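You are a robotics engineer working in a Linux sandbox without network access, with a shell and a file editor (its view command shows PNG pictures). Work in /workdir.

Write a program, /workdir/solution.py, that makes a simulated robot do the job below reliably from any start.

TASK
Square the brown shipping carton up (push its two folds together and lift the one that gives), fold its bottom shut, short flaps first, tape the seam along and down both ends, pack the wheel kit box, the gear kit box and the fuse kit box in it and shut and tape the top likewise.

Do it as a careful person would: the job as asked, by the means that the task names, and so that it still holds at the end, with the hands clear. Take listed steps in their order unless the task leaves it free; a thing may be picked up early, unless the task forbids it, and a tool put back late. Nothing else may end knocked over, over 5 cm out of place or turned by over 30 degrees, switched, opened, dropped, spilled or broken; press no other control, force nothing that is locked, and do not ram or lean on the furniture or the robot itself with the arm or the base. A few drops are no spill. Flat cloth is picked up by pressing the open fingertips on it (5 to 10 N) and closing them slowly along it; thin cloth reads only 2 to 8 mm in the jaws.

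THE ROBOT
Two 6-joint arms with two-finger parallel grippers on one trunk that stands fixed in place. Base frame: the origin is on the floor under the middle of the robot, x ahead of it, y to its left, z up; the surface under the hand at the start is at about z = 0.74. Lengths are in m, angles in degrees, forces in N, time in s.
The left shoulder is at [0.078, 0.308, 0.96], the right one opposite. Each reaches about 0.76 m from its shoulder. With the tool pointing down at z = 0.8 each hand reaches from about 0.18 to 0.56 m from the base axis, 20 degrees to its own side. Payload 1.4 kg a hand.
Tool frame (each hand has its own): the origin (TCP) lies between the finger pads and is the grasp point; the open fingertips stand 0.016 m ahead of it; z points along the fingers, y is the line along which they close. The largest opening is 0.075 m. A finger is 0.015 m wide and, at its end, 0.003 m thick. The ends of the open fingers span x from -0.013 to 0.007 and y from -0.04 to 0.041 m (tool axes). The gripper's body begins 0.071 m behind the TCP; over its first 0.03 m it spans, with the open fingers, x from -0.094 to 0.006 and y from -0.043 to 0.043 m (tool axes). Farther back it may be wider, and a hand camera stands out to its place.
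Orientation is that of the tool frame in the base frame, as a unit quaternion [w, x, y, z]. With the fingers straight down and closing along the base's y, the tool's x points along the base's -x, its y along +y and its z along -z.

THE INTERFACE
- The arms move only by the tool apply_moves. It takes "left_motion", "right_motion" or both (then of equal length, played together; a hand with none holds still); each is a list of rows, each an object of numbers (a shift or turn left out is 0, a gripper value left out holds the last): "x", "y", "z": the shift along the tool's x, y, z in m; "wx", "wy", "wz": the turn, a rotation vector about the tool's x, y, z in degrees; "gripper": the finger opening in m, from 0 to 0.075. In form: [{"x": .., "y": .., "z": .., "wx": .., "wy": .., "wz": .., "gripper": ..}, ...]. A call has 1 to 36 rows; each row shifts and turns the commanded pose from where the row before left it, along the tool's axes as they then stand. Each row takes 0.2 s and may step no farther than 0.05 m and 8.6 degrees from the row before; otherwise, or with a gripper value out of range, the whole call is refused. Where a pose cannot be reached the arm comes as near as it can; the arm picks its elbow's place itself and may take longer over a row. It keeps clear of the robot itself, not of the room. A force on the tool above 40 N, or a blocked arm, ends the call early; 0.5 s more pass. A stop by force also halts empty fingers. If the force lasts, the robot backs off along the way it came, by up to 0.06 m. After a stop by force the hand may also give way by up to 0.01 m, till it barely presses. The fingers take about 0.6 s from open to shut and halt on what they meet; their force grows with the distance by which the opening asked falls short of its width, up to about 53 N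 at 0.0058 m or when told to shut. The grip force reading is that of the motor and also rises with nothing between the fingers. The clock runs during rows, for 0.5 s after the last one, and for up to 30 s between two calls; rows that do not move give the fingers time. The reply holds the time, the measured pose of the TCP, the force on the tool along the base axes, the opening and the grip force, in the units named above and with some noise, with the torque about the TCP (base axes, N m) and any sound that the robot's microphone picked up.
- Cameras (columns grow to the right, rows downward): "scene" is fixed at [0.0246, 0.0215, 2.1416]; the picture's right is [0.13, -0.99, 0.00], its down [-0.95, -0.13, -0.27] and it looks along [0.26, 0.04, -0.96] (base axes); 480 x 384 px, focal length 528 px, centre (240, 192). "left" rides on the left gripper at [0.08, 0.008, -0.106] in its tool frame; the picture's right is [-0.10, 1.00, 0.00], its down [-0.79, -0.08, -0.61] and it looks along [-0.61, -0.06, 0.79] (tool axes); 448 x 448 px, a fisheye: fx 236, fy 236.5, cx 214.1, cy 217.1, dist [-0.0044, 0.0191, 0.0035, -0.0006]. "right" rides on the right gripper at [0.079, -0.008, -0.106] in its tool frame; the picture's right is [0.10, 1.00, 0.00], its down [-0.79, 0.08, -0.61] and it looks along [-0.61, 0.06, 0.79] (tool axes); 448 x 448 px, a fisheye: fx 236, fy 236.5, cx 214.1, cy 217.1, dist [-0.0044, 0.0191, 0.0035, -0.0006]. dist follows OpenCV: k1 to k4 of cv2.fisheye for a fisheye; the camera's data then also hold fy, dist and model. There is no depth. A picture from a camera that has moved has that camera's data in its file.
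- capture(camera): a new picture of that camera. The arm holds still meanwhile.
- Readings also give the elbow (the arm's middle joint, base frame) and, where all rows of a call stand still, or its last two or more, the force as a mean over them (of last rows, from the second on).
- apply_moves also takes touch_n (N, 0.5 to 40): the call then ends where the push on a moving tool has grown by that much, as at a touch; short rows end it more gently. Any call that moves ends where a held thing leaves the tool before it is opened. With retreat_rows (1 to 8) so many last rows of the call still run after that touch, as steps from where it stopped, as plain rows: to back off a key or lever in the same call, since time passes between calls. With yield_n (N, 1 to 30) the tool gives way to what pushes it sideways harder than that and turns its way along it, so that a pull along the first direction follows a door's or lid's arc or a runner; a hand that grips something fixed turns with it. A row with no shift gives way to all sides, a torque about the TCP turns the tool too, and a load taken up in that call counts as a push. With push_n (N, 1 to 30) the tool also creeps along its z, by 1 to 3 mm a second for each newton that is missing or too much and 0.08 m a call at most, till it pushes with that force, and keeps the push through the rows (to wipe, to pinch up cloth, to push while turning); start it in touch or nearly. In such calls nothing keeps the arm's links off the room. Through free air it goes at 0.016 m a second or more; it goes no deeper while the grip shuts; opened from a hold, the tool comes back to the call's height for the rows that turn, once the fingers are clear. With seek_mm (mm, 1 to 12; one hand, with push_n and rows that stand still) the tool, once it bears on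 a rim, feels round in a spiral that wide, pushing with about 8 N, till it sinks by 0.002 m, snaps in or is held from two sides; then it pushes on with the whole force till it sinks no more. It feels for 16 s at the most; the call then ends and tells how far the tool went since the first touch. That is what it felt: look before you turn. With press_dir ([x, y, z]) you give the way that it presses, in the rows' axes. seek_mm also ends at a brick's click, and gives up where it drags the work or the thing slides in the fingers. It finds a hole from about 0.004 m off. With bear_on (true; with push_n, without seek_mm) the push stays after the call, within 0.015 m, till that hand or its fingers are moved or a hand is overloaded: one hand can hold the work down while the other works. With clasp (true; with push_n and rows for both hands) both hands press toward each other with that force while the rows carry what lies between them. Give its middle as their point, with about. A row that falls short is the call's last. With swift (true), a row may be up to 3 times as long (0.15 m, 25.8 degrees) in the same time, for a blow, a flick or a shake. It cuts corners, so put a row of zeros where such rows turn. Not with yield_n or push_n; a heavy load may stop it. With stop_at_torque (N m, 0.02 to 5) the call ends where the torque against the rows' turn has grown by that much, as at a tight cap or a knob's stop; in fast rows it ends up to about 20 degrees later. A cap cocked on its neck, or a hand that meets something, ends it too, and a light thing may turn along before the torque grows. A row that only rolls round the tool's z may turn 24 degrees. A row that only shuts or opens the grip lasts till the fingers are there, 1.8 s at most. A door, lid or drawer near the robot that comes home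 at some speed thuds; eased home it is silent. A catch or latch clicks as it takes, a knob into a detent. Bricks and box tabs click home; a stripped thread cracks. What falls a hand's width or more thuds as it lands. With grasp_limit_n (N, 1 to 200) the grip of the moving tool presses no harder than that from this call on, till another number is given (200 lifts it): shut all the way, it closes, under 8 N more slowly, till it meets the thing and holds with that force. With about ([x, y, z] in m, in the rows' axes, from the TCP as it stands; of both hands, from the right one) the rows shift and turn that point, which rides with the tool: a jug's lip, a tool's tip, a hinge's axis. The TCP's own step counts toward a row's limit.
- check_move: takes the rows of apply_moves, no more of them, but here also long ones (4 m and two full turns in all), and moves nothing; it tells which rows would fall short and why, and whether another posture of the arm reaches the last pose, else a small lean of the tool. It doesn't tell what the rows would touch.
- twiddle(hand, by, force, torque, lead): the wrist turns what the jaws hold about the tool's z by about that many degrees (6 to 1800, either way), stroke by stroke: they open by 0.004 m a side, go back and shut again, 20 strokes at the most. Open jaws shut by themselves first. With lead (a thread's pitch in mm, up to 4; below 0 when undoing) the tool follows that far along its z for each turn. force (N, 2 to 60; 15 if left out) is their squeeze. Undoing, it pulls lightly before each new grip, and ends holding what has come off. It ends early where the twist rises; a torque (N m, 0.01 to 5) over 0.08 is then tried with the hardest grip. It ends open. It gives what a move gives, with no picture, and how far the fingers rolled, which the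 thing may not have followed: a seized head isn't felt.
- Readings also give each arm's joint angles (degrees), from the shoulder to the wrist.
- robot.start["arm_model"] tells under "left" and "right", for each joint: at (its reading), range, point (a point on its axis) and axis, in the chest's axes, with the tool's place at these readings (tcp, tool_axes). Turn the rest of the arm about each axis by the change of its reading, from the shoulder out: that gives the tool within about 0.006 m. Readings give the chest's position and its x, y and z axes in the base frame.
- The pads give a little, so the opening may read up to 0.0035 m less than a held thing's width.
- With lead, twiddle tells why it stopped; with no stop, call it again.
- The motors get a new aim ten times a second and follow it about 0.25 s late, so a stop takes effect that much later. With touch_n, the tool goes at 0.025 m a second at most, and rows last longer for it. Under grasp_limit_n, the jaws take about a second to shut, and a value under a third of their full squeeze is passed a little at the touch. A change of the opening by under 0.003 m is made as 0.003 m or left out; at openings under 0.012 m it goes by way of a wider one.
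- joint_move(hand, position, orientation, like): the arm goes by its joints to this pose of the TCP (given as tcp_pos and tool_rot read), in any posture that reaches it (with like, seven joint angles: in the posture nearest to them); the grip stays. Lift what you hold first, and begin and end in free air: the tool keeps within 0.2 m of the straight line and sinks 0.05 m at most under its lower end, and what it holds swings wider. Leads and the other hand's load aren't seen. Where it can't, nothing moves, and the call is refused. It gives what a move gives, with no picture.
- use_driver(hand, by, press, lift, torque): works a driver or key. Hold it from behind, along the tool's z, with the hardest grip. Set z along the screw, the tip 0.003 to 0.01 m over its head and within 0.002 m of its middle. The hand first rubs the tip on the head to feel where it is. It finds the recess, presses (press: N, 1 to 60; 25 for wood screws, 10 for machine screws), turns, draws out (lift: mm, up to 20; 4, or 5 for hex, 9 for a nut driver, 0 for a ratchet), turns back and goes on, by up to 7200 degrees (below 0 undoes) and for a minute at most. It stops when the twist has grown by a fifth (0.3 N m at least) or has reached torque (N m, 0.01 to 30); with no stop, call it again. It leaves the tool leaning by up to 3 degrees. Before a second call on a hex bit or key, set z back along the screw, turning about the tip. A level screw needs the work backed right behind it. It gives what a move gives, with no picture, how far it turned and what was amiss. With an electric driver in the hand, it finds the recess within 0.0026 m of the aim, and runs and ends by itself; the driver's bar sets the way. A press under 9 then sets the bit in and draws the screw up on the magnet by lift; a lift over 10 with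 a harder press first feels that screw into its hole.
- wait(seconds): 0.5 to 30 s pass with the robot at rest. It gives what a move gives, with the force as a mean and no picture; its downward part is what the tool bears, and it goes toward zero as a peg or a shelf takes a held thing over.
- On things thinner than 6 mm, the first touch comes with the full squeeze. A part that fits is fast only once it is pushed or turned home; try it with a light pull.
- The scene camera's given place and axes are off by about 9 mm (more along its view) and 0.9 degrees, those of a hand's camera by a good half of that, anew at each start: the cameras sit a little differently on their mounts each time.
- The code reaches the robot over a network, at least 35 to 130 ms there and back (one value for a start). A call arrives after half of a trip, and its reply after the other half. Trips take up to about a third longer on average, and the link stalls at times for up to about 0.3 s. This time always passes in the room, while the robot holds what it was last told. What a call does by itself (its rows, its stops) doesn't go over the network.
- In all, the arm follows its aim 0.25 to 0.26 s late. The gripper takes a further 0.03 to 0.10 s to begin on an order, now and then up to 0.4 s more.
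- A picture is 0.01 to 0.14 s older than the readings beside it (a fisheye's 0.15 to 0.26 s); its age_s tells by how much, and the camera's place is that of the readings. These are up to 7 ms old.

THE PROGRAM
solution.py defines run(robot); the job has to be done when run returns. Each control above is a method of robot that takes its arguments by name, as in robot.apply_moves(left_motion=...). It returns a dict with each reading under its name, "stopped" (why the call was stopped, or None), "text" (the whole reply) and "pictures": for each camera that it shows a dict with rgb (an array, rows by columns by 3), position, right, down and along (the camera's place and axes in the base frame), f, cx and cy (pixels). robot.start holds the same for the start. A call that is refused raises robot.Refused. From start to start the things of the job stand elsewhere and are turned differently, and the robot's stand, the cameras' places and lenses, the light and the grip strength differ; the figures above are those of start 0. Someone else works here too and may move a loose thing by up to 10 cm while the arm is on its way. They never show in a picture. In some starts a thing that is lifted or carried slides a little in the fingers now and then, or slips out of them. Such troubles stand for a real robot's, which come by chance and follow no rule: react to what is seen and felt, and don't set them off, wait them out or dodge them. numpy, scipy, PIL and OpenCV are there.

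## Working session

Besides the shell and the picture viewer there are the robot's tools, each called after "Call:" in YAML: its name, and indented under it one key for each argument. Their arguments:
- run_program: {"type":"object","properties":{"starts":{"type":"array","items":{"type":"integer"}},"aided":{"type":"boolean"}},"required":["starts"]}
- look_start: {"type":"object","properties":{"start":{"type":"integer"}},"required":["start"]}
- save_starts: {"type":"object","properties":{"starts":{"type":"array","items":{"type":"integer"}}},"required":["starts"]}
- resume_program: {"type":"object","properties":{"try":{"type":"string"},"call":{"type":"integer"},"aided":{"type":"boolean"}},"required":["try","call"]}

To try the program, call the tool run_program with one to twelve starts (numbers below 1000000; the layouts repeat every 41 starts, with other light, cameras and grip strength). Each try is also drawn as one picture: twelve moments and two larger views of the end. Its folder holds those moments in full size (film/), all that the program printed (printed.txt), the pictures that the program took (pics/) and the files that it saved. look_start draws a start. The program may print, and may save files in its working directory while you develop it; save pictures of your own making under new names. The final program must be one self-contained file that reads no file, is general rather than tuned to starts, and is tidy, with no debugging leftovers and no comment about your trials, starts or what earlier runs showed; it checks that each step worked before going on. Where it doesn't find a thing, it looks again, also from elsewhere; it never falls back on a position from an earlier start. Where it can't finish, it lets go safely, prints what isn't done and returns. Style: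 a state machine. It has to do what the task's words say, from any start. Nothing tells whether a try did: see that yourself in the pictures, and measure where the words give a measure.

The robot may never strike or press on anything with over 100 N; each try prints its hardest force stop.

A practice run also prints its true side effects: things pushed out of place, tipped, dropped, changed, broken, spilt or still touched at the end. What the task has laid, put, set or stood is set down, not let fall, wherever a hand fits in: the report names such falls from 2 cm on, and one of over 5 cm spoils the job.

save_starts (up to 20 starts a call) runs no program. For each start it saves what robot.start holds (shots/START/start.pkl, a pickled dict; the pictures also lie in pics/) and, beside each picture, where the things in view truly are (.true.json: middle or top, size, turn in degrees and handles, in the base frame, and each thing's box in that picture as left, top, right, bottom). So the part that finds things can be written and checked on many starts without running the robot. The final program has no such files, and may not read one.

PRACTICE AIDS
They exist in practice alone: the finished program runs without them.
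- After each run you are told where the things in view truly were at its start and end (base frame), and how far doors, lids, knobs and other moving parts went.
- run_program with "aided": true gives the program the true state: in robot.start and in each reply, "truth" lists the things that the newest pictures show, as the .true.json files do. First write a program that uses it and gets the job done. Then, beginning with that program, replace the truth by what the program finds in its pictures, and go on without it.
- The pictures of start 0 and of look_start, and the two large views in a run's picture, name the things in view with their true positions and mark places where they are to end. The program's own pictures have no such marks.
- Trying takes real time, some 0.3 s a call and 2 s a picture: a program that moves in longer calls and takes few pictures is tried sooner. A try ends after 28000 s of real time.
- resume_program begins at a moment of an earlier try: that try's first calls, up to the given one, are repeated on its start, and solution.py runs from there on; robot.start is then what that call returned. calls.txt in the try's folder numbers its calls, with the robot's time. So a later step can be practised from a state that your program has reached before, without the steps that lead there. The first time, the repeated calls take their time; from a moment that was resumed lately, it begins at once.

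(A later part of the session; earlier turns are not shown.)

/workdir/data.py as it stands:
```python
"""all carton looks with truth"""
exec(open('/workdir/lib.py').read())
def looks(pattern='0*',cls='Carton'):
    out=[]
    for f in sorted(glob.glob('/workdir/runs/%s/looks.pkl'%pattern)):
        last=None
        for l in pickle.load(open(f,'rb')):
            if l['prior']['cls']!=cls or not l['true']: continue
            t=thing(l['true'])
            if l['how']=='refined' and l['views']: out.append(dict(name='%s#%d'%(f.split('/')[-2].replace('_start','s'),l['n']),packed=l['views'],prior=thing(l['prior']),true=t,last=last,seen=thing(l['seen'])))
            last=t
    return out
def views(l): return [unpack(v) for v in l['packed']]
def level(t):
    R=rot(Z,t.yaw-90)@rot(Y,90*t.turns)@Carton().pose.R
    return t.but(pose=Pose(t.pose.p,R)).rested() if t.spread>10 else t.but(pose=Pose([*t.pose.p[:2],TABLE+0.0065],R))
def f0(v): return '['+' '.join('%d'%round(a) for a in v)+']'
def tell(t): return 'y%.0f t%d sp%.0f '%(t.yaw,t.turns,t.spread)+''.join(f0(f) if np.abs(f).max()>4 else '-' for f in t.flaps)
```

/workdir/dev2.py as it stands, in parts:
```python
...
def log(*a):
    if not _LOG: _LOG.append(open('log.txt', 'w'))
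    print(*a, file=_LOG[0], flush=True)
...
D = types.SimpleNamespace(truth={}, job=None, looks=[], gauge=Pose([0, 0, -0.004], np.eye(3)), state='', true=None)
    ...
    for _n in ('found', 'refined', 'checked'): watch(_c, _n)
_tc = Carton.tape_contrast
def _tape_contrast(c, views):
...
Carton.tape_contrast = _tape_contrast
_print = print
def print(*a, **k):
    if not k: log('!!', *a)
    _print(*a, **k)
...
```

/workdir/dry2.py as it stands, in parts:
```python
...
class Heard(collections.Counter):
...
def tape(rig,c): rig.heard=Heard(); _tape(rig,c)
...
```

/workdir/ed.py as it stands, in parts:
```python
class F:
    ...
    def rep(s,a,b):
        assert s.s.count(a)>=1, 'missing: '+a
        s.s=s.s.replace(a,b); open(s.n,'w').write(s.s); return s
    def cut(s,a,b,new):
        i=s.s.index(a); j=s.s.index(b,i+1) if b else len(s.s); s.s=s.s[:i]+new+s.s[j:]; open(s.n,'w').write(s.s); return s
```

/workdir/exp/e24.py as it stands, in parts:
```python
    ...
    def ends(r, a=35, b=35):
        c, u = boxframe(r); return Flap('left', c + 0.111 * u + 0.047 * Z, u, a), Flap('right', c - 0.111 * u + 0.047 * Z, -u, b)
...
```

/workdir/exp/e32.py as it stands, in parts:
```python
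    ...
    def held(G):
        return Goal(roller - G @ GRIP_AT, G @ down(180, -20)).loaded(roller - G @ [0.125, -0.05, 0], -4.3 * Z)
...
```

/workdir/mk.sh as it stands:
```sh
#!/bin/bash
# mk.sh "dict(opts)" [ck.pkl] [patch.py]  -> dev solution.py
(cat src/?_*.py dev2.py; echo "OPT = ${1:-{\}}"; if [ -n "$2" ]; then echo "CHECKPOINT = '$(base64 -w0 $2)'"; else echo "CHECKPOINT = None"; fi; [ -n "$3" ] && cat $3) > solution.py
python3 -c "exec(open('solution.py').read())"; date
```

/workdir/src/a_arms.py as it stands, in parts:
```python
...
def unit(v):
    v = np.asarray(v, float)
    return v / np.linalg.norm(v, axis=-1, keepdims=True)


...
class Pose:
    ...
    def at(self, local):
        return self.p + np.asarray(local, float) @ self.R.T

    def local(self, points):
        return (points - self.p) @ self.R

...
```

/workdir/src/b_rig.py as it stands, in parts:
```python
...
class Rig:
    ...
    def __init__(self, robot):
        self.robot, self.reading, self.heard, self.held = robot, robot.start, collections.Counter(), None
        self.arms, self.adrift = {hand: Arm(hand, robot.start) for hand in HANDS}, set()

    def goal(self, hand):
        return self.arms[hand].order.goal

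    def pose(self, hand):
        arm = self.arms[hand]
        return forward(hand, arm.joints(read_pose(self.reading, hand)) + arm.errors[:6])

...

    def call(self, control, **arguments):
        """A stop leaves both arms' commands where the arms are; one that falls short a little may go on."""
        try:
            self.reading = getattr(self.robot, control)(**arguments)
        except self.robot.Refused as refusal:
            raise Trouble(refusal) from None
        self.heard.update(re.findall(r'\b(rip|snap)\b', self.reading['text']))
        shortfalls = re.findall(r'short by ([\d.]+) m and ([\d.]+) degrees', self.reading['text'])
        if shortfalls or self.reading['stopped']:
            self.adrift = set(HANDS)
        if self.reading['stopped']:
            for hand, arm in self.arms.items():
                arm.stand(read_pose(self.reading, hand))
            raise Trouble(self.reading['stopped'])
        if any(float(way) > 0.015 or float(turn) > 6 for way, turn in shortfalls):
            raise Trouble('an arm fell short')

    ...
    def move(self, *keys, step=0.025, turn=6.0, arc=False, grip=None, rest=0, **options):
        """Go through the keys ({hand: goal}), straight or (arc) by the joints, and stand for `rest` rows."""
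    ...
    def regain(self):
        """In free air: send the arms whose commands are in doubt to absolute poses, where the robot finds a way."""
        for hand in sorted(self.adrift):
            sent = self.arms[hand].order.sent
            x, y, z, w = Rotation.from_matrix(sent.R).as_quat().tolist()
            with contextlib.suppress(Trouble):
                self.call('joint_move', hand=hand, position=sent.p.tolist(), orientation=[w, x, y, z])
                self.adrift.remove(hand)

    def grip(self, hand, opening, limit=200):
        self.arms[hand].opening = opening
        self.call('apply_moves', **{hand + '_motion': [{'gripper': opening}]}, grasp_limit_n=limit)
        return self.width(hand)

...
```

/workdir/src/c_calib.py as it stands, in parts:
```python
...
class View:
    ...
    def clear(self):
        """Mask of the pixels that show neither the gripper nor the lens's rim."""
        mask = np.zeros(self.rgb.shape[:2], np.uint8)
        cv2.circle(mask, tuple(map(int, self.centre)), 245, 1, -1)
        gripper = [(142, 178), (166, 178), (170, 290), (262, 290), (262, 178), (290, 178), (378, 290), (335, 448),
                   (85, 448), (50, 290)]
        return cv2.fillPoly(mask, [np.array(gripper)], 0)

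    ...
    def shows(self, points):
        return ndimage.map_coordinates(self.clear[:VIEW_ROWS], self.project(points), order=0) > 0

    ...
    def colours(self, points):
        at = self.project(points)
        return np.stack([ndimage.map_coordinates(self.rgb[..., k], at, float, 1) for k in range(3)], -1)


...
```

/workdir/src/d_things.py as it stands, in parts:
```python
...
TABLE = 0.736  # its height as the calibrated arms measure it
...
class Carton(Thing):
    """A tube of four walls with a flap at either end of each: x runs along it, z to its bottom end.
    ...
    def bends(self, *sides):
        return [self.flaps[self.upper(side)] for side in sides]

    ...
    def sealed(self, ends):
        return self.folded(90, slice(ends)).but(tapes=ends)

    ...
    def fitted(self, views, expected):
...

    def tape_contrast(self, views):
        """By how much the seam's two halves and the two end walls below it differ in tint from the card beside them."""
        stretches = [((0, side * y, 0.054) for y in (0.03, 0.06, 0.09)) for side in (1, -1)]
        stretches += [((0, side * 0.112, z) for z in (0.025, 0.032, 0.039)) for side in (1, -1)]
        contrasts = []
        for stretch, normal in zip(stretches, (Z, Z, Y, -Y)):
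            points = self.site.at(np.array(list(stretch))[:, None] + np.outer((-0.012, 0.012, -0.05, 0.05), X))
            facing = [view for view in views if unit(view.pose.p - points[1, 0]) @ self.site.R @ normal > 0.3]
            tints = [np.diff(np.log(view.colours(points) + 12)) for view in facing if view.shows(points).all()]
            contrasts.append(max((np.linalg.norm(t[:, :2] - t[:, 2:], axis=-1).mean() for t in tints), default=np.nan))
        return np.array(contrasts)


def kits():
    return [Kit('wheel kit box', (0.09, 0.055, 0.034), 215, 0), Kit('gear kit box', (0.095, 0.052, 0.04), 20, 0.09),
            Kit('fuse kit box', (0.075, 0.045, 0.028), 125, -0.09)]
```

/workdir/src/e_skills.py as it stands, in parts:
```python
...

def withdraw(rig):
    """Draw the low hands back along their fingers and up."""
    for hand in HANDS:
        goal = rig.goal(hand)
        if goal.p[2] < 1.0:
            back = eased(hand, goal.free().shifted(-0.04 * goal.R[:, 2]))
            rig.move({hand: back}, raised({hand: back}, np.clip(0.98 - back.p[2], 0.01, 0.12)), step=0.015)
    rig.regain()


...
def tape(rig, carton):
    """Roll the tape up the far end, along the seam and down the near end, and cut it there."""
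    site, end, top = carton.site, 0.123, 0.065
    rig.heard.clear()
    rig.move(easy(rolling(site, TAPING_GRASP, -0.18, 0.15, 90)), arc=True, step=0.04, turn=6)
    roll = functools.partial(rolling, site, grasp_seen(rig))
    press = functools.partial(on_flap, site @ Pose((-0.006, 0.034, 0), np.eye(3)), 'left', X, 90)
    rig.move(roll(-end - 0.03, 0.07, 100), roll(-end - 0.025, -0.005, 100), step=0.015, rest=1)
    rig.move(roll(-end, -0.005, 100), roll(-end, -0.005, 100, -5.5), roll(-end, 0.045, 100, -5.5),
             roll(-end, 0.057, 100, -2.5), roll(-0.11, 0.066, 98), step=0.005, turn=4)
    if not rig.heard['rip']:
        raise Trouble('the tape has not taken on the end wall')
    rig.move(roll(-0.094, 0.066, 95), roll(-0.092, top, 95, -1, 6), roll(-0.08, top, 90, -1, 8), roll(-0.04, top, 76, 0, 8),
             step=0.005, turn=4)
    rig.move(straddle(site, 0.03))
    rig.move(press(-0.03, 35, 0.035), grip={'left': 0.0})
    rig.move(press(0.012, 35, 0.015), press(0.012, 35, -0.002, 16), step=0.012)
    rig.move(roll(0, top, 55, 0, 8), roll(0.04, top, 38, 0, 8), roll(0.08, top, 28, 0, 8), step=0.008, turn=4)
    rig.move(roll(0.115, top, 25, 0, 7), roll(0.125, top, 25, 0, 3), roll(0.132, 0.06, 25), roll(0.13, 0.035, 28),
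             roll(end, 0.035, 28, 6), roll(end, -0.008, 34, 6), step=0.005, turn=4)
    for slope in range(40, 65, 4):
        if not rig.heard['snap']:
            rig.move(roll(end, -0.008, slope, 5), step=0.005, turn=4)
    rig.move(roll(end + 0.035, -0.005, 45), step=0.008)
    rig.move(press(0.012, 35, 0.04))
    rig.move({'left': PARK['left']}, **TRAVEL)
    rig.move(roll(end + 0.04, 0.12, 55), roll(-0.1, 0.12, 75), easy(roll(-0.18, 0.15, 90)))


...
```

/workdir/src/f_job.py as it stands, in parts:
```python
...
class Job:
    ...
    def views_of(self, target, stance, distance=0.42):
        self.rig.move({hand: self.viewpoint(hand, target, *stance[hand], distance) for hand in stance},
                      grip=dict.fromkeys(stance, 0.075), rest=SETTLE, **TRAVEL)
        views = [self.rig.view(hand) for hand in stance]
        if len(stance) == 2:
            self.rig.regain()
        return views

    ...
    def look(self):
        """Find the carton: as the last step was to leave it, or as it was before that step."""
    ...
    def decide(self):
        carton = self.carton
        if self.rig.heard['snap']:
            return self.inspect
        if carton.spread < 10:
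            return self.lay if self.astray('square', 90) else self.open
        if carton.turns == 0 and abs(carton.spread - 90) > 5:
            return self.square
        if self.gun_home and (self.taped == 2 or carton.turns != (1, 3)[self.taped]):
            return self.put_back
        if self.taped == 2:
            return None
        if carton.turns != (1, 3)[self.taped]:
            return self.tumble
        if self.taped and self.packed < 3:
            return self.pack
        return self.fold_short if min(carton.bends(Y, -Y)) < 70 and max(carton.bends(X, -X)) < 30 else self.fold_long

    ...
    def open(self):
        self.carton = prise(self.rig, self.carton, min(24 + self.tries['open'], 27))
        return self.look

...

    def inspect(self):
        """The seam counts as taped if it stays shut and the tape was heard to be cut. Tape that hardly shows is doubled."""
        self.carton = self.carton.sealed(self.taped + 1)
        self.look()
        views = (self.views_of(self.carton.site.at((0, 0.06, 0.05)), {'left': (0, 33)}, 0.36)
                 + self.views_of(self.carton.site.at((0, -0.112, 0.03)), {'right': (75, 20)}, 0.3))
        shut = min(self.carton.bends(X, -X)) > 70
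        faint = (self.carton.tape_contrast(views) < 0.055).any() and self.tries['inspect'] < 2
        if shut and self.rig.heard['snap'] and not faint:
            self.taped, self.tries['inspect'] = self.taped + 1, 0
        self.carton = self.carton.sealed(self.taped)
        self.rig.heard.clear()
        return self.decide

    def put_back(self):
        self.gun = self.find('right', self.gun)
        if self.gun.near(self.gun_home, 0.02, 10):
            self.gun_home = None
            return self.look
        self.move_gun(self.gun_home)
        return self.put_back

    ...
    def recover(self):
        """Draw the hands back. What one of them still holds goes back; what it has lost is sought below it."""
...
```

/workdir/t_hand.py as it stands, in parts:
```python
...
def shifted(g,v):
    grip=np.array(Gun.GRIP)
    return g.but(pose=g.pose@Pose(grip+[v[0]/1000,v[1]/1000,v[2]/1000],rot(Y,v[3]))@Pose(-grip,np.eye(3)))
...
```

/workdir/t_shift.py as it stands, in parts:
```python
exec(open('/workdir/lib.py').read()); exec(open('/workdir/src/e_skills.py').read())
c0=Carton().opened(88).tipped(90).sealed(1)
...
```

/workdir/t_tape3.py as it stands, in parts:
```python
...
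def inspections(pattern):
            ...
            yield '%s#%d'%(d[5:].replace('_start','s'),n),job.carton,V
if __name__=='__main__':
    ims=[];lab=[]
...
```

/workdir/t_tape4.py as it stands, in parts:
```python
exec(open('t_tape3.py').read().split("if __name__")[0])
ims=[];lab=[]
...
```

```bash
cd /workdir && export OMP_NUM_THREADS=1 && cat ed.py && cat > e1.py <<'E'
from ed import F
f=F('src/d_things.py')
s=open('src/d_things.py').read()
a=s.index('    def tape_contrast'); b=s.index('def kits')
new='''    def bare_spots(self, views):
        """How many spots along the seam and down the end walls look like the card beside them: the tape is
        redder than that, or glints where it lies level."""
        spots = [((0, y, 0.054), Z) for y in np.linspace(-0.09, 0.09, 7)]
        spots += [((0, side * 0.113, z), side * Y) for side in (1, -1) for z in (0.036, 0.027, 0.018)]
        contrasts = collections.defaultdict(list)
        for view in views:
            site = self.fitted([view], self).site
            for spot, normal in spots:
                points = site.at(spot + np.outer((-0.01, 0, 0.01, -0.055, -0.045, 0.05, 0.06), X))
                if unit(site.local(view.pose.p) - spot) @ normal > 0.08 and view.shows(points).all():
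                    light = np.log(view.colours(points) + 5)
                    red, _, blue = np.median(light[:3], 0) - np.median(light[3:], 0)
                    contrasts[spot].append(max(red - blue, blue * normal[2]))
        return sum(max(shown) < 0.11 for shown in contrasts.values())


'''
open('src/d_things.py','w').write(s[:a]+new+s[b:])
E
python3 e1.py; cat > t_tape5.py <<'E'
exec(open('t_tape3.py').read().split("if __name__")[0])
import inspect
src=open('src/d_things.py').read(); a=src.index('    def bare_spots'); b=src.index('def kits')
import textwrap
exec(textwrap.dedent(src[a:b]).replace("return sum(max(shown) < 0.11 for shown in contrasts.values())","return [int(100*max(contrasts[s],default=9.99)) for s,_ in spots]"))
for name,c,V in inspections(sys.argv[1]): print(name.ljust(12), bare_spots(c,V))
E
timeout 550 python3 t_tape5.py '06[48]*'
```

```text
class F:
    def __init__(s,name): s.n='/workdir/'+name; s.s=open(s.n).read()
    def rep(s,a,b):
        assert s.s.count(a)>=1, 'missing: '+a
        s.s=s.s.replace(a,b); open(s.n,'w').write(s.s); return s
    def cut(s,a,b,new):
        i=s.s.index(a); j=s.s.index(b,i+1) if b else len(s.s); s.s=s.s[:i]+new+s.s[j:]; open(s.n,'w').write(s.s); return s
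064s142#205  [42, 48, 42, 40, 41, 77, 81, 50, 53, 51, 32, 30, 32]
064s53#280   [13, 36, 38, 30, 16, 71, 88, 48, 45, 46, 34, 32, 32]
064s62#196   [35, 61, 71, 75, 73, 66, 66, 43, 40, 38, 40, 36, 36]
064s64#236   [18, 35, 42, 88, 13, 125, 24, 999, 999, 999, 999, 999, 999]
064s74#235   [70, 72, 74, 2, 2, 3, 3, 0, 0, 1, 49, 49, 48]
064s74#513   [46, 65, 66, 69, 69, 59, 44, 47, 45, 47, 44, 44, 45]
064s78#198   [33, 44, 51, 56, 48, 86, 90, 42, 40, 40, 31, 31, 31]
064s80#219   [20, 38, 48, 42, 43, 52, 84, 52, 49, 47, 31, 34, 38]
068s121#200  [37, 32, 50, 39, 23, 32, 35, 50, 26, 0, 17, 30, 33]
068s142#202  [36, 41, 40, 31, 43, 77, 80, 52, 49, 50, 28, 29, 31]
068s49#200   [60, 75, 78, 80, 78, 83, 89, 49, 49, 47, 35, 35, 33]
068s49#493   [40, 75, 80, 83, 81, 68, 39, 46, 41, 43, 44, 39, 40]
068s53#194   [16, 33, 39, 30, 25, 71, 87, 44, 46, 48, 34, 33, 32]
068s53#521   [38, 36, 42, 55, 37, 20, 11, 43, 47, 41, 0, 1, 2]
068s62#200   [24, 47, 58, 60, 62, 71, 69, 45, 41, 45, 38, 35, 36]
068s62#491   [32, 62, 67, 73, 73, 68, 45, 41, 45, 38, 41, 41, 40]
068s64#382   [36, 43, 41, 29, 18, 72, 82, 42, 42, 42, 41, 35, 34]
068s78#209   [29, 41, 38, 34, 52, 89, 94, 41, 41, 39, 29, 29, 28]
068s78#519   [27, 40, 65, 65, 48, 30, 10, 39, 38, 38, 37, 38, 38]
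068s80#195   [39, 39, 52, 47, 50, 65, 19, 0, 0, 0, 34, 39, 35]
068s80#487   [52, 21, 52, 61, 46, 40, 23, 49, 48, 45, 50, 48, 41]
```

```bash
cd /workdir && export OMP_NUM_THREADS=1 && cat > e1.py <<'E'
from ed import F
F('src/d_things.py').rep('max(shown) < 0.11','max(shown) < 0.07')
F('src/b_rig.py').rep("robot, robot.start, collections.Counter(), None","robot, robot.start, [], None").rep("self.heard.update(re.findall(r'\\b(rip|snap)\\b', self.reading['text']))","self.heard += re.findall(r'\\b(rip|snap)\\b', self.reading['text'])").rep('''    def call(self, control''','''    def cut(self):
        """Whether the last thing heard of the tape was the blade going through it."""
        return self.heard[-1:] == ['snap']

    def call(self, control''')
F('src/e_skills.py').rep("if not rig.heard['rip']:","if 'rip' not in rig.heard:").rep("if not rig.heard['snap']:","if not rig.cut():").rep('''def withdraw(rig):''','''def let_go(rig):
    """Lower the held thing straight down till something bears it, and open the fingers."""
    hand = rig.held[0]
    with contextlib.suppress(Trouble):
        while max(rig.pose(hand).p[2] - 0.015, TABLE) < rig.goal(hand).p[2]:
            rig.move({hand: rig.goal(hand).shifted(-0.01 * Z)}, step=0.005)
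    rig.held = None
    rig.grip(hand, 0.075)


def withdraw(rig):''')
F('src/f_job.py').rep("if self.rig.heard['snap']:\n            return self.inspect","if self.rig.cut():\n            return self.inspect").cut('    def inspect(self):','    def put_back','''    def inspect(self):
        """The seam counts as taped if it stays shut and the tape shows all along it and down both ends."""
        self.carton = self.carton.sealed(self.taped + 1)
        self.look()
        views = (self.views_of(self.carton.site.at((0, 0.06, 0.05)), {'left': (0, 33)}, 0.36)
                 + self.views_of(self.carton.site.at((0, -0.112, 0.03)), {'right': (75, 20)}, 0.3))
        shut, bare = min(self.carton.bends(X, -X)) > 70, self.carton.bare_spots(views)
        if shut and (not bare or self.tries['inspect'] >= 3):
            if bare:
                print('Not done: covering all of the %s seam and its ends with tape' % ('bottom', 'top')[self.taped])
            self.taped, self.tries['inspect'] = self.taped + 1, 0
        self.carton = self.carton.sealed(self.taped)
        self.rig.heard.clear()
        return self.decide

''').rep('''        with contextlib.suppress(Trouble):
            self.recover()
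''','''        with contextlib.suppress(Trouble):
            self.recover()
        with contextlib.suppress(Trouble):
            if self.rig.held:
                let_go(self.rig)
            withdraw(self.rig)
''').rep("tape=6,","tape=10,")
F('dev2.py').cut("_tc = Carton.tape_contrast","_print = print","""_tc = Carton.bare_spots
def _bare_spots(c, views):
    out = _tc(c, views); log('  tape [%d]' % out, ''.join(s[0] for s in D.job.rig.heard)); return out
Carton.bare_spots = _bare_spots
""")
E
python3 e1.py; grep -n "heard" src/*.py dry2.py dev2.py; grep -n "tape_contrast" *.py | head; grep -n "rig.move\|def tape" src/e_skills.py | sed -n '/def tape/,$p' | head -22
```

```text
src/b_rig.py:55:        self.robot, self.reading, self.heard, self.held = robot, robot.start, [], None
src/b_rig.py:74:        """Whether the last thing heard of the tape was the blade going through it."""
src/b_rig.py:75:        return self.heard[-1:] == ['snap']
src/b_rig.py:83:        self.heard += re.findall(r'\b(rip|snap)\b', self.reading['text'])
src/e_skills.py:370:    rig.heard.clear()
src/e_skills.py:377:    if 'rip' not in rig.heard:
src/f_job.py:229:        self.rig.heard.clear()
dry2.py:74:def tape(rig,c): rig.heard=Heard(); _tape(rig,c)
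dev2.py:23:                if extra: log('   >> #%d' % s.n, ' | '.join(extra)[:200].replace('heard: ', '').replace('rip, ', 'r'))
dev2.py:122:    out = _tc(c, views); log('  tape [%d]' % out, ''.join(s[0] for s in D.job.rig.heard)); return out
dry2.py:71:Rig.pose=lambda s,h:s.goal(h); Rig.width=lambda s,h:HELD.get(h,0); Carton.tape_contrast=lambda s,v:np.ones(4); _tape=tape
e1.py:43:F('dev2.py').cut("_tc = Carton.tape_contrast","_print = print","""_tc = Carton.bare_spots
solution.py:810:    def tape_contrast(self, views):
solution.py:1460:        faint = (self.carton.tape_contrast(views) < 0.055).any() and self.tries['inspect'] < 2
solution.py:1655:_tc = Carton.tape_contrast
solution.py:1656:def _tape_contrast(c, views):
solution.py:1658:Carton.tape_contrast = _tape_contrast
t_kit.py:14:        V=[unpack(v) for v in l['views']]; s=thing(l['prior']).sealed(1).refined(V); print('sprung',l['n'],tell(s),'%.2f'%s.fit, s.tape_contrast(V).round(2))
367:def tape(rig, carton):
371:    rig.move(easy(rolling(site, TAPING_GRASP, -0.18, 0.15, 90)), arc=True, step=0.04, turn=6)
374:    rig.move(roll(-end - 0.03, 0.07, 100), roll(-end - 0.025, -0.005, 100), step=0.015, rest=1)
375:    rig.move(roll(-end, -0.005, 100), roll(-end, -0.005, 100, -5.5), roll(-end, 0.045, 100, -5.5),
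379:    rig.move(roll(-0.094, 0.066, 95), roll(-0.092, top, 95, -1, 6), roll(-0.08, top, 90, -1, 8), roll(-0.04, top, 76, 0, 8),
381:    rig.move(straddle(site, 0.03))
382:    rig.move(press(-0.03, 35, 0.035), grip={'left': 0.0})
383:    rig.move(press(0.012, 35, 0.015), press(0.012, 35, -0.002, 16), step=0.012)
384:    rig.move(roll(0, top, 55, 0, 8), roll(0.04, top, 38, 0, 8), roll(0.08, top, 28, 0, 8), step=0.008, turn=4)
385:    rig.move(roll(0.115, top, 25, 0, 7), roll(0.125, top, 25, 0, 3), roll(0.132, 0.06, 25), roll(0.13, 0.035, 28),
389:            rig.move(roll(end, -0.008, slope, 5), step=0.005, turn=4)
390:    rig.move(roll(end + 0.035, -0.005, 45), step=0.008)
391:    rig.move(press(0.012, 35, 0.04))
392:    rig.move({'left': PARK['left']}, **TRAVEL)
393:    rig.move(roll(end + 0.04, 0.12, 55), roll(-0.1, 0.12, 75), easy(roll(-0.18, 0.15, 90)))
416:    rig.move(*({'left': carried(at, grasp, up)} for at, up in ((kit, 0.012), (beside, 0.012), (after, 0.02))), step=0.02)
426:    rig.move(*({'right': eased('right', carried(at, grasp, 0.235))} for at in (kit, after)))
427:    rig.move({'right': carried(after, grasp, 0.14)}, step=0.015)
```

```bash
cd /workdir && export OMP_NUM_THREADS=1 && sed -n 66,80p dry2.py
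```

```text
        if isinstance(f.f_locals['thing'],Gun): HELD['gun']=f.f_locals['grasp']
    elif opening: HELD.pop('gun',None); HELD.pop(hand,None)
    return HELD.get(hand,opening)
grasp_seen=lambda rig:rig.held[2]; Arm.orders=orders; Rig.send=send; Rig.grip=grip; Rig.wait=lambda s,t:setattr(s,'secs',s.secs+t); Rig.view=lambda s,h:None
Thing.refined=Carton.refined=Thing.checked=Kit.checked=lambda s,*a,**k:s.but(fit=1)
Rig.pose=lambda s,h:s.goal(h); Rig.width=lambda s,h:HELD.get(h,0); Carton.tape_contrast=lambda s,v:np.ones(4); _tape=tape
class Heard(collections.Counter):
    def __getitem__(s,k): return k=='rip' or sys._getframe(1).f_code.co_name=='inspect'
def tape(rig,c): rig.heard=Heard(); _tape(rig,c)
def survey(self):
    for pair in zip(*SURVEY.values()): self.rig.move({hand: forward(hand, np.array(q, float)) for hand, q in zip(HANDS, pair)}, **TRAVEL)
    self.mat=np.r_[W,0]; return self.look
Job.survey=survey
LIM={'free':22,'cartonroom':10,'reach':2,'room':8,'carton':4,'gun':8,'gunroom':10,'gunleft':30,'guncarton':10,'arms':15,'cmd':40}
def one(n):
```

```bash
cd /workdir && export OMP_NUM_THREADS=1 && python3 - <<'E'
from ed import F
F('dry2.py').rep("Carton.tape_contrast=lambda s,v:np.ones(4)","Carton.bare_spots=lambda s,v:0").cut("class Heard(","def tape(rig,c)","class Heard(list):\n    def __contains__(s,k): return True\n")
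E
timeout 500 python3 dry2.py 19,2,10 | cut -c1-200 | tail -12; ./mk.sh "dict(roller='tape:(8|12|17|18)\$')"
```

```text
crease:223               carton flaps l[ 0 -1] n=3  s19:3p8/t3 s10:3p8/t3 s2:3p8/t3
crease:223               cmd       n=3  s2:-4/t1 s10:-4/t1 s19:-0/t1
overfold:242             cmd       n=3  s10:38/t3 s2:38/t3 s19:39/t3
tape:381                 cmd       n=3  s2:20/t1 s10:20/t1 s19:22/t1
tape:385                 cmd       n=1  s19:34/t1
stow:425                 free r    n=3  s19:8/t3 s10:8/t3 s2:22/t3
stow:426                 free r    n=3  s10:7/t3 s19:8/t3 s2:21/t3
stow:427                 free r    n=3  s10:14/t3 s19:14/t3 s2:14/t3
stow:428                 free r    n=3  s19:-7/t3 s2:-6/t3 s10:-5/t3
tape:385                 room r    n=2  s2:3mast/t1 s10:3mast/t1
stow:425                 room r    n=1  s2:7kits/t3
square:122               room l    n=1  s10:7kits/t0
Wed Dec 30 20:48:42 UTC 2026
```

Call:
run_program:
  starts: [142,64,121,80,83,86,87,91,93,95,99,102]
  aided: true

```text
start 142: the program ran to its end; ended at 1285 s after 559 calls; force stops 0; side effects: none; picture: runs/071_start142/film.png
truly, at the start (base frame, m): brown shipping carton middle [0.541, -0.23, 0.742], turned -100.0 degrees; wheel kit box middle [0.575, 0.135, 0.765], turned -90.0 degrees; brown shipping carton inside top [0.497, -0.222, 0.818], turned -100.0 degrees; gear kit box middle [0.667, 0.135, 0.768], turned -90.0 degrees; fuse kit box middle [0.487, 0.135, 0.762], turned -90.0 degrees; oak board middle [0.5, 0.39, 0.865], turned -90.0 degrees; brown shipping carton front bottom flap middle [0.454, -0.214, 0.742], turned to 0.0 degrees (shut 90.0, open 0.0); battery lead middle [0.594, 0.573, 0.854], turned -90.0 degrees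; brown shipping carton left bottom flap middle [0.464, -0.18, 0.748], turned to 0.0 degrees (shut 90.0, open 0.0); brown shipping carton back bottom flap middle [0.427, -0.362, 0.751], turned to 0.0 degrees (shut 90.0, open 0.0); battery lead middle [0.63, 0.573, 0.854], turned -90.0 degrees; brown shipping carton left wall middle [0.547, -0.195, 0.748], turned to 2.0 degrees (shut 90.0, open 0.0); brown shipping carton back wall middle [0.514, -0.377, 0.751], turned to 178.0 degrees (shut 90.0, open 0.0); sanding block middle [0.66, 0.35, 0.865], turned -90.0 degrees; brown shipping carton left top flap middle [0.631, -0.211, 0.748], turned to 0.0 degrees (shut 90.0, open 0.0); brown shipping carton front top flap middle [0.628, -0.246, 0.742], turned to 0.0 degrees (shut 90.0, open 0.0)
truly, at the end (base frame, m): brown shipping carton middle [0.521, -0.104, 0.792], turned -52.0 degrees; brown shipping carton left top flap middle [0.416, -0.094, 0.839], turned to 90.0 degrees (shut 90.0, open 0.0); brown shipping carton back top flap middle [0.432, -0.176, 0.843], turned to 90.3 degrees (shut 90.0, open 0.0); brown shipping carton front top flap middle [0.492, -0.127, 0.843], turned to 90.3 degrees (shut 90.0, open 0.0); brown shipping carton left wall middle [0.392, -0.064, 0.792], turned to 89.5 degrees (shut 90.0, open 0.0); brown shipping carton right top flap middle [0.507, -0.21, 0.839], turned to 90.0 degrees (shut 90.0, open 0.0); brown shipping carton back wall middle [0.402, -0.2, 0.792], turned to 90.5 degrees (shut 90.0, open 0.0); brown shipping carton right wall middle [0.531, -0.239, 0.792], turned to 89.5 degrees (shut 90.0, open 0.0); order board middle [0.575, 0.135, 0.744], turned -90.0 degrees
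truly, parts that move: brown shipping carton front bottom flap turns from 90 (shut) to 0 (open) degrees: 0 at the start, -0.3 to 90.7 on the way, 90 at the end; brown shipping carton left bottom flap turns from 90 (shut) to 0 (open) degrees: 0 at the start, 0 to 162.9 on the way, 89.7 at the end; brown shipping carton back bottom flap turns from 90 (shut) to 0 (open) degrees: 0 at the start, -2.9 to 90.7 on the way, 90 at the end; brown shipping carton left wall turns from 90 (shut) to 0 (open) degrees: 2 at the start, 2 to 135 on the way, 89.5 at the end; brown shipping carton back wall turns from 90 (shut) to 0 (open) degrees: 178 at the start, 45 to 178 on the way, 90.5 at the end; brown shipping carton left top flap turns from 90 (shut) to 0 (open) degrees: 0 at the start, 0 to 146.3 on the way, 90 at the end; brown shipping carton front top flap turns from 90 (shut) to 0 (open) degrees: 0 at the start, -0.7 to 90.3 on the way, 90.3 at the end; brown shipping carton back top flap turns from 90 (shut) to 0 (open) degrees: 0 at the start, -2.2 to 90.3 on the way, 90.3 at the end
pack: something is in the way of the gear kit box
pack: something is in the way of the gear kit box

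start 64: the program ran to its end; ended at 1103 s after 490 calls; force stops 0; side effects: none; picture: runs/071_start64/film.png
truly, at the start (base frame, m): brown shipping carton middle [0.435, -0.259, 0.742], turned -73.0 degrees; wheel kit box middle [0.475, 0.085, 0.765], turned -90.0 degrees; brown shipping carton inside top [0.392, -0.272, 0.818], turned -73.0 degrees; gear kit box middle [0.567, 0.085, 0.768], turned -90.0 degrees; fuse kit box middle [0.387, 0.085, 0.762], turned -90.0 degrees; oak board middle [0.4, 0.34, 0.865], turned -90.0 degrees; brown shipping carton left bottom flap middle [0.343, -0.25, 0.748], turned to 0.0 degrees (shut 90.0, open 0.0); brown shipping carton front bottom flap middle [0.35, -0.285, 0.742], turned to 0.0 degrees (shut 90.0, open 0.0); battery lead middle [0.494, 0.523, 0.854], turned -90.0 degrees; brown shipping carton left wall middle [0.425, -0.225, 0.748], turned to 2.0 degrees (shut 90.0, open 0.0); battery lead middle [0.53, 0.523, 0.854], turned -90.0 degrees; sanding block middle [0.56, 0.3, 0.865], turned -90.0 degrees; brown shipping carton back bottom flap middle [0.393, -0.428, 0.751], turned to 0.0 degrees (shut 90.0, open 0.0); brown shipping carton left top flap middle [0.506, -0.201, 0.748], turned to 0.0 degrees (shut 90.0, open 0.0); brown shipping carton back wall middle [0.478, -0.403, 0.751], turned to 178.0 degrees (shut 90.0, open 0.0); brown shipping carton front top flap middle [0.52, -0.233, 0.742], turned to 0.0 degrees (shut 90.0, open 0.0)
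truly, at the end (base frame, m): brown shipping carton middle [0.514, -0.094, 0.792], turned -48.0 degrees; brown shipping carton left top flap middle [0.408, -0.091, 0.839], turned to 90.0 degrees (shut 90.0, open 0.0); brown shipping carton back top flap middle [0.429, -0.172, 0.843], turned to 90.3 degrees (shut 90.0, open 0.0); brown shipping carton front top flap middle [0.485, -0.119, 0.843], turned to 90.3 degrees (shut 90.0, open 0.0); brown shipping carton left wall middle [0.382, -0.063, 0.792], turned to 89.2 degrees (shut 90.0, open 0.0); brown shipping carton right top flap middle [0.506, -0.201, 0.839], turned to 90.0 degrees (shut 90.0, open 0.0); brown shipping carton back wall middle [0.4, -0.198, 0.792], turned to 90.8 degrees (shut 90.0, open 0.0); brown shipping carton right wall middle [0.531, -0.229, 0.792], turned to 89.2 degrees (shut 90.0, open 0.0); order board middle [0.475, 0.085, 0.744], turned -90.0 degrees; oak board middle [0.4, 0.34, 0.865], turned -90.0 degrees; sanding block middle [0.56, 0.3, 0.865], turned -90.0 degrees; carton leaflet middle [0.738, -0.069, 0.873], turned -88.0 degrees
truly, parts that move: brown shipping carton left bottom flap turns from 90 (shut) to 0 (open) degrees: 0 at the start, 0 to 162.5 on the way, 89.7 at the end; brown shipping carton front bottom flap turns from 90 (shut) to 0 (open) degrees: 0 at the start, -0.3 to 90.5 on the way, 90 at the end; brown shipping carton left wall turns from 90 (shut) to 0 (open) degrees: 2 at the start, 2 to 135 on the way, 89.2 at the end; brown shipping carton back bottom flap turns from 90 (shut) to 0 (open) degrees: 0 at the start, -3.4 to 90.5 on the way, 90 at the end; brown shipping carton left top flap turns from 90 (shut) to 0 (open) degrees: 0 at the start,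 0 to 146.3 on the way, 90 at the end; brown shipping carton back wall turns from 90 (shut) to 0 (open) degrees: 178 at the start, 45 to 178 on the way, 90.8 at the end; brown shipping carton front top flap turns from 90 (shut) to 0 (open) degrees: 0 at the start, -0.5 to 90.3 on the way, 90.3 at the end; brown shipping carton back top flap turns from 90 (shut) to 0 (open) degrees: 0 at the start, -1.5 to 90.3 on the way, 90.3 at the end

start 121: the program ran to its end; ended at 1243 s after 550 calls; force stops 0; side effects: none; picture: runs/071_start121/film.png
truly, at the start (base frame, m): brown shipping carton middle [0.375, -0.06, 0.742], turned -90.0 degrees; wheel kit box middle [0.375, 0.285, 0.765], turned -90.0 degrees; brown shipping carton inside top [0.33, -0.06, 0.818], turned -90.0 degrees; gear kit box middle [0.467, 0.285, 0.768], turned -90.0 degrees; fuse kit box middle [0.287, 0.285, 0.762], turned -90.0 degrees; brown shipping carton left bottom flap middle [0.29, -0.025, 0.748], turned to 0.0 degrees (shut 90.0, open 0.0); brown shipping carton front bottom flap middle [0.286, -0.06, 0.742], turned to 0.0 degrees (shut 90.0, open 0.0); order board middle [0.375, 0.285, 0.744], turned -90.0 degrees; brown shipping carton left wall middle [0.375, -0.025, 0.748], turned to 2.0 degrees (shut 90.0, open 0.0); brown shipping carton back bottom flap middle [0.286, -0.21, 0.751], turned to 0.0 degrees (shut 90.0, open 0.0); brown shipping carton back wall middle [0.375, -0.21, 0.751], turned to 178.0 degrees (shut 90.0, open 0.0); brown shipping carton left top flap middle [0.46, -0.025, 0.748], turned to 0.0 degrees (shut 90.0, open 0.0); brown shipping carton front top flap middle [0.464, -0.06, 0.742], turned to 0.0 degrees (shut 90.0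, open 0.0); sanding block middle [0.46, 0.5, 0.865], turned -90.0 degrees; brown shipping carton back top flap middle [0.464, -0.21, 0.751], turned to 0.0 degrees (shut 90.0, open 0.0); oak board middle [0.3, 0.54, 0.865], turned -90.0 degrees
truly, at the end (base frame, m): brown shipping carton middle [0.505, -0.091, 0.792], turned -44.0 degrees; brown shipping carton left top flap middle [0.4, -0.096, 0.839], turned to 90.0 degrees (shut 90.0, open 0.0); brown shipping carton back top flap middle [0.427, -0.176, 0.843], turned to 90.3 degrees (shut 90.0, open 0.0); brown shipping carton front top flap middle [0.479, -0.119, 0.843], turned to 90.3 degrees (shut 90.0, open 0.0); brown shipping carton left wall middle [0.372, -0.07, 0.792], turned to 89.3 degrees (shut 90.0, open 0.0); brown shipping carton right top flap middle [0.506, -0.199, 0.839], turned to 90.0 degrees (shut 90.0, open 0.0); brown shipping carton back wall middle [0.4, -0.204, 0.792], turned to 90.7 degrees (shut 90.0, open 0.0); red tape gun middle [0.376, -0.432, 0.769], turned 6.0 degrees; carton leaflet middle [0.66, 0.13, 0.873], turned -90.0 degrees; order board middle [0.375, 0.285, 0.744], turned -90.0 degrees
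truly, parts that move: brown shipping carton left bottom flap turns from 90 (shut) to 0 (open) degrees: 0 at the start, 0 to 162.2 on the way, 89.7 at the end; brown shipping carton front bottom flap turns from 90 (shut) to 0 (open) degrees: 0 at the start, -0.8 to 90.5 on the way, 90 at the end; brown shipping carton left wall turns from 90 (shut) to 0 (open) degrees: 2 at the start, 2 to 135 on the way, 89.3 at the end; brown shipping carton back bottom flap turns from 90 (shut) to 0 (open) degrees: 0 at the start, -2.3 to 90.6 on the way, 90 at the end; brown shipping carton back wall turns from 90 (shut) to 0 (open) degrees: 178 at the start, 45 to 178 on the way, 90.7 at the end; brown shipping carton left top flap turns from 90 (shut) to 0 (open) degrees: 0 at the start, 0 to 146.2 on the way, 90 at the end; brown shipping carton front top flap turns from 90 (shut) to 0 (open) degrees: 0 at the start, -0.2 to 90.3 on the way, 90.3 at the end; brown shipping carton back top flap turns from 90 (shut) to 0 (open) degrees: 0 at the start, -1.5 to 90.3 on the way, 90.3 at the end

start 80: the program ran to its end; ended at 1170 s after 506 calls; force stops 0; side effects: none; picture: runs/071_start80/film.png
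truly, at the start (base frame, m): brown shipping carton middle [0.375, -0.06, 0.742], turned -90.0 degrees; wheel kit box middle [0.375, 0.285, 0.765], turned -90.0 degrees; brown shipping carton inside top [0.33, -0.06, 0.818], turned -90.0 degrees; gear kit box middle [0.467, 0.285, 0.768], turned -90.0 degrees; fuse kit box middle [0.287, 0.285, 0.762], turned -90.0 degrees; brown shipping carton left bottom flap middle [0.29, -0.025, 0.748], turned to 0.0 degrees (shut 90.0, open 0.0); brown shipping carton front bottom flap middle [0.286, -0.06, 0.742], turned to 0.0 degrees (shut 90.0, open 0.0); brown shipping carton left wall middle [0.375, -0.025, 0.748], turned to 2.0 degrees (shut 90.0, open 0.0); brown shipping carton back bottom flap middle [0.286, -0.21, 0.751], turned to 0.0 degrees (shut 90.0, open 0.0); brown shipping carton left top flap middle [0.46, -0.025, 0.748], turned to 0.0 degrees (shut 90.0, open 0.0); brown shipping carton back wall middle [0.375, -0.21, 0.751], turned to 178.0 degrees (shut 90.0, open 0.0); brown shipping carton front top flap middle [0.464, -0.06, 0.742], turned to 0.0 degrees (shut 90.0, open 0.0); order board middle [0.375, 0.285, 0.744], turned -90.0 degrees; brown shipping carton back top flap middle [0.464, -0.21, 0.751], turned to 0.0 degrees (shut 90.0, open 0.0); oak board middle [0.3, 0.54, 0.865], turned -90.0 degrees; sanding block middle [0.46, 0.5, 0.865], turned -90.0 degrees
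truly, at the end (base frame, m): brown shipping carton middle [0.503, -0.084, 0.792], turned -48.0 degrees; brown shipping carton left top flap middle [0.397, -0.082, 0.839], turned to 90.1 degrees (shut 90.0, open 0.0); brown shipping carton back top flap middle [0.418, -0.163, 0.843], turned to 90.3 degrees (shut 90.0, open 0.0); brown shipping carton front top flap middle [0.474, -0.11, 0.843], turned to 90.3 degrees (shut 90.0, open 0.0); brown shipping carton left wall middle [0.371, -0.054, 0.792], turned to 89.3 degrees (shut 90.0, open 0.0); brown shipping carton right top flap middle [0.496, -0.191, 0.839], turned to 90.0 degrees (shut 90.0, open 0.0); brown shipping carton back wall middle [0.39, -0.189, 0.792], turned to 90.7 degrees (shut 90.0, open 0.0); brown shipping carton right wall middle [0.521, -0.219, 0.792], turned to 89.3 degrees (shut 90.0, open 0.0); red tape gun middle [0.381, -0.431, 0.769], turned 7.0 degrees; carton leaflet middle [0.66, 0.13, 0.873], turned -90.0 degrees; order board middle [0.375, 0.285, 0.744], turned -90.0 degrees
truly, parts that move: brown shipping carton left bottom flap turns from 90 (shut) to 0 (open) degrees: 0 at the start, 0 to 162.3 on the way, 89.7 at the end; brown shipping carton front bottom flap turns from 90 (shut) to 0 (open) degrees: 0 at the start, -0.4 to 90.5 on the way, 90 at the end; brown shipping carton left wall turns from 90 (shut) to 0 (open) degrees: 2 at the start, 2 to 135 on the way, 89.3 at the end; brown shipping carton back bottom flap turns from 90 (shut) to 0 (open) degrees: 0 at the start, -1.9 to 90.7 on the way, 90 at the end; brown shipping carton left top flap turns from 90 (shut) to 0 (open) degrees: 0 at the start, -0.1 to 146.2 on the way, 90.1 at the end; brown shipping carton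 back wall turns from 90 (shut) to 0 (open) degrees: 178 at the start, 45 to 178 on the way, 90.7 at the end; brown shipping carton front top flap turns from 90 (shut) to 0 (open) degrees: 0 at the start, 0 to 90.3 on the way, 90.3 at the end; brown shipping carton back top flap turns from 90 (shut) to 0 (open) degrees: 0 at the start, -2.3 to 90.3 on the way, 90.3 at the end

start 83: the program ran to its end; ended at 666 s after 277 calls; force stops 0; side effects: none; picture: runs/071_start83/film.png
truly, at the start (base frame, m): brown shipping carton middle [0.371, -0.18, 0.742], turned -62.0 degrees; wheel kit box middle [0.425, 0.185, 0.765], turned -90.0 degrees; brown shipping carton inside top [0.332, -0.201, 0.818], turned -62.0 degrees; gear kit box middle [0.517, 0.185, 0.768], turned -90.0 degrees; fuse kit box middle [0.337, 0.185, 0.762], turned -90.0 degrees; brown shipping carton back bottom flap middle [0.363, -0.354, 0.751], turned to 0.0 degrees (shut 90.0, open 0.0); brown shipping carton front bottom flap middle [0.293, -0.222, 0.742], turned to 0.0 degrees (shut 90.0, open 0.0); brown shipping carton left bottom flap middle [0.28, -0.189, 0.748], turned to 0.0 degrees (shut 90.0, open 0.0); brown shipping carton back wall middle [0.442, -0.312, 0.751], turned to 178.0 degrees (shut 90.0, open 0.0); brown shipping carton left wall middle [0.355, -0.149, 0.748], turned to 2.0 degrees (shut 90.0, open 0.0); order board middle [0.425, 0.185, 0.744], turned -90.0 degrees; brown shipping carton back top flap middle [0.52, -0.271, 0.751], turned to 0.0 degrees (shut 90.0, open 0.0); brown shipping carton front top flap middle [0.449, -0.138, 0.742], turned to 0.0 degrees (shut 90.0, open 0.0); brown shipping carton left top flap middle [0.429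, -0.109, 0.748], turned to 0.0 degrees (shut 90.0, open 0.0); red tape gun middle [0.501, -0.535, 0.769], turned 10.0 degrees; oak board middle [0.35, 0.44, 0.865], turned -90.0 degrees
truly, at the end (base frame, m): brown shipping carton middle [0.384, -0.216, 0.866], turned -49.0 degrees; wheel kit box middle [0.425, 0.185, 0.765], turned -90.0 degrees; brown shipping carton inside top [0.442, -0.165, 0.911], turned -49.0 degrees; gear kit box middle [0.517, 0.185, 0.768], turned -90.0 degrees; fuse kit box middle [0.337, 0.185, 0.762], turned -90.0 degrees; brown shipping carton left bottom flap middle [0.394, -0.113, 0.907], turned to 98.7 degrees (shut 90.0, open 0.0); brown shipping carton front bottom flap middle [0.413, -0.191, 0.917], turned to 90.5 degrees (shut 90.0, open 0.0); brown shipping carton left wall middle [0.371, -0.083, 0.866], turned to 87.5 degrees (shut 90.0, open 0.0); brown shipping carton back bottom flap middle [0.475, -0.145, 0.917], turned to 90.5 degrees (shut 90.0, open 0.0); brown shipping carton right bottom flap middle [0.494, -0.223, 0.908], turned to 98.4 degrees (shut 90.0, open 0.0); brown shipping carton back wall middle [0.504, -0.12, 0.866], turned to 92.5 degrees (shut 90.0, open 0.0); brown shipping carton right wall middle [0.517, -0.252, 0.866], turned to 87.5 degrees (shut 90.0, open 0.0); brown shipping carton left top flap middle [0.371, -0.083, 0.782], turned to 0.0 degrees (shut 90.0, open 0.0); brown shipping carton front top flap middle [0.384, -0.215, 0.778], turned to 1.1 degrees (shut 90.0, open 0.0); brown shipping carton back top flap middle [0.504, -0.12, 0.778], turned to -0.6 degrees (shut 90.0, open 0.0); brown shipping carton right top flap middle [0.517, -0.253, 0.782], turned to 0.0 degrees (shut 90.0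, open 0.0)
truly, parts that move: brown shipping carton back bottom flap turns from 90 (shut) to 0 (open) degrees: 0 at the start, -1.6 to 90.7 on the way, 90.5 at the end; brown shipping carton front bottom flap turns from 90 (shut) to 0 (open) degrees: 0 at the start, -1.4 to 90.5 on the way, 90.5 at the end; brown shipping carton left bottom flap turns from 90 (shut) to 0 (open) degrees: 0 at the start, 0 to 163.8 on the way, 98.7 at the end; brown shipping carton back wall turns from 90 (shut) to 0 (open) degrees: 178 at the start, 45 to 178 on the way, 92.5 at the end; brown shipping carton left wall turns from 90 (shut) to 0 (open) degrees: 2 at the start, 2 to 135 on the way, 87.5 at the end; brown shipping carton back top flap turns from 90 (shut) to 0 (open) degrees: 0 at the start, -1.2 to 1.7 on the way, -0.6 at the end; brown shipping carton front top flap turns from 90 (shut) to 0 (open) degrees: 0 at the start, -0.4 to 4.4 on the way, 1.1 at the end; brown shipping carton left top flap turns from 90 (shut) to 0 (open) degrees: 0 at the start, 0 to 0.1 on the way, 0 at the end
tape: stopped in row 1 (right hand): the held thing left the tool; the commanded pose is now the measured one
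put_back: the tape gun is not to be seen
put_back: the tape gun is not to be seen
put_back: the tape gun is not to be seen
put_back: the tape gun is not to be seen
put_back: the tape gun is not to be seen
put_back: the tape gun is not to be seen
put_back: the tape gun is not to be seen
put_back: the tape gun is not to be seen
Not done: packing the wheel kit box, packing the gear kit box, packing the fuse kit box, shutting and taping its top, putting the tape gun back

start 86: the program ran to its end; ended at 1117 s after 499 calls; force stops 0; side effects: none; picture: runs/071_start86/film.png
truly, at the start (base frame, m): brown shipping carton middle [0.508, -0.215, 0.742], turned -91.0 degrees; wheel kit box middle [0.475, 0.135, 0.765], turned -90.0 degrees; brown shipping carton inside top [0.463, -0.215, 0.818], turned -91.0 degrees; gear kit box middle [0.567, 0.135, 0.768], turned -90.0 degrees; fuse kit box middle [0.387, 0.135, 0.762], turned -90.0 degrees; oak board middle [0.4, 0.39, 0.865], turned -90.0 degrees; battery lead middle [0.494, 0.573, 0.854], turned -90.0 degrees; brown shipping carton left bottom flap middle [0.423, -0.179, 0.748], turned to 0.0 degrees (shut 90.0, open 0.0); brown shipping carton front bottom flap middle [0.419, -0.214, 0.742], turned to 0.0 degrees (shut 90.0, open 0.0); sanding block middle [0.56, 0.35, 0.865], turned -90.0 degrees; battery lead middle [0.53, 0.573, 0.854], turned -90.0 degrees; brown shipping carton left wall middle [0.508, -0.18, 0.748], turned to 2.0 degrees (shut 90.0, open 0.0); brown shipping carton back bottom flap middle [0.417, -0.364, 0.751], turned to 0.0 degrees (shut 90.0, open 0.0); brown shipping carton back wall middle [0.506, -0.365, 0.751], turned to 178.0 degrees (shut 90.0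, open 0.0); brown shipping carton left top flap middle [0.593, -0.181, 0.748], turned to 0.0 degrees (shut 90.0, open 0.0); brown shipping carton front top flap middle [0.597, -0.216, 0.742], turned to 0.0 degrees (shut 90.0, open 0.0)
truly, at the end (base frame, m): brown shipping carton middle [0.494, -0.096, 0.792], turned -49.0 degrees; brown shipping carton left top flap middle [0.389, -0.092, 0.839], turned to 90.1 degrees (shut 90.0, open 0.0); brown shipping carton back top flap middle [0.409, -0.174, 0.843], turned to 90.3 degrees (shut 90.0, open 0.0); brown shipping carton front top flap middle [0.466, -0.121, 0.843], turned to 90.3 degrees (shut 90.0, open 0.0); brown shipping carton left wall middle [0.363, -0.063, 0.792], turned to 89.3 degrees (shut 90.0, open 0.0); brown shipping carton right top flap middle [0.485, -0.203, 0.839], turned to 90.0 degrees (shut 90.0, open 0.0); brown shipping carton back wall middle [0.38, -0.199, 0.792], turned to 90.7 degrees (shut 90.0, open 0.0); brown shipping carton right wall middle [0.511, -0.232, 0.792], turned to 89.3 degrees (shut 90.0, open 0.0); order board middle [0.475, 0.135, 0.744], turned -90.0 degrees; carton leaflet middle [0.744, -0.015, 0.873], turned -86.0 degrees
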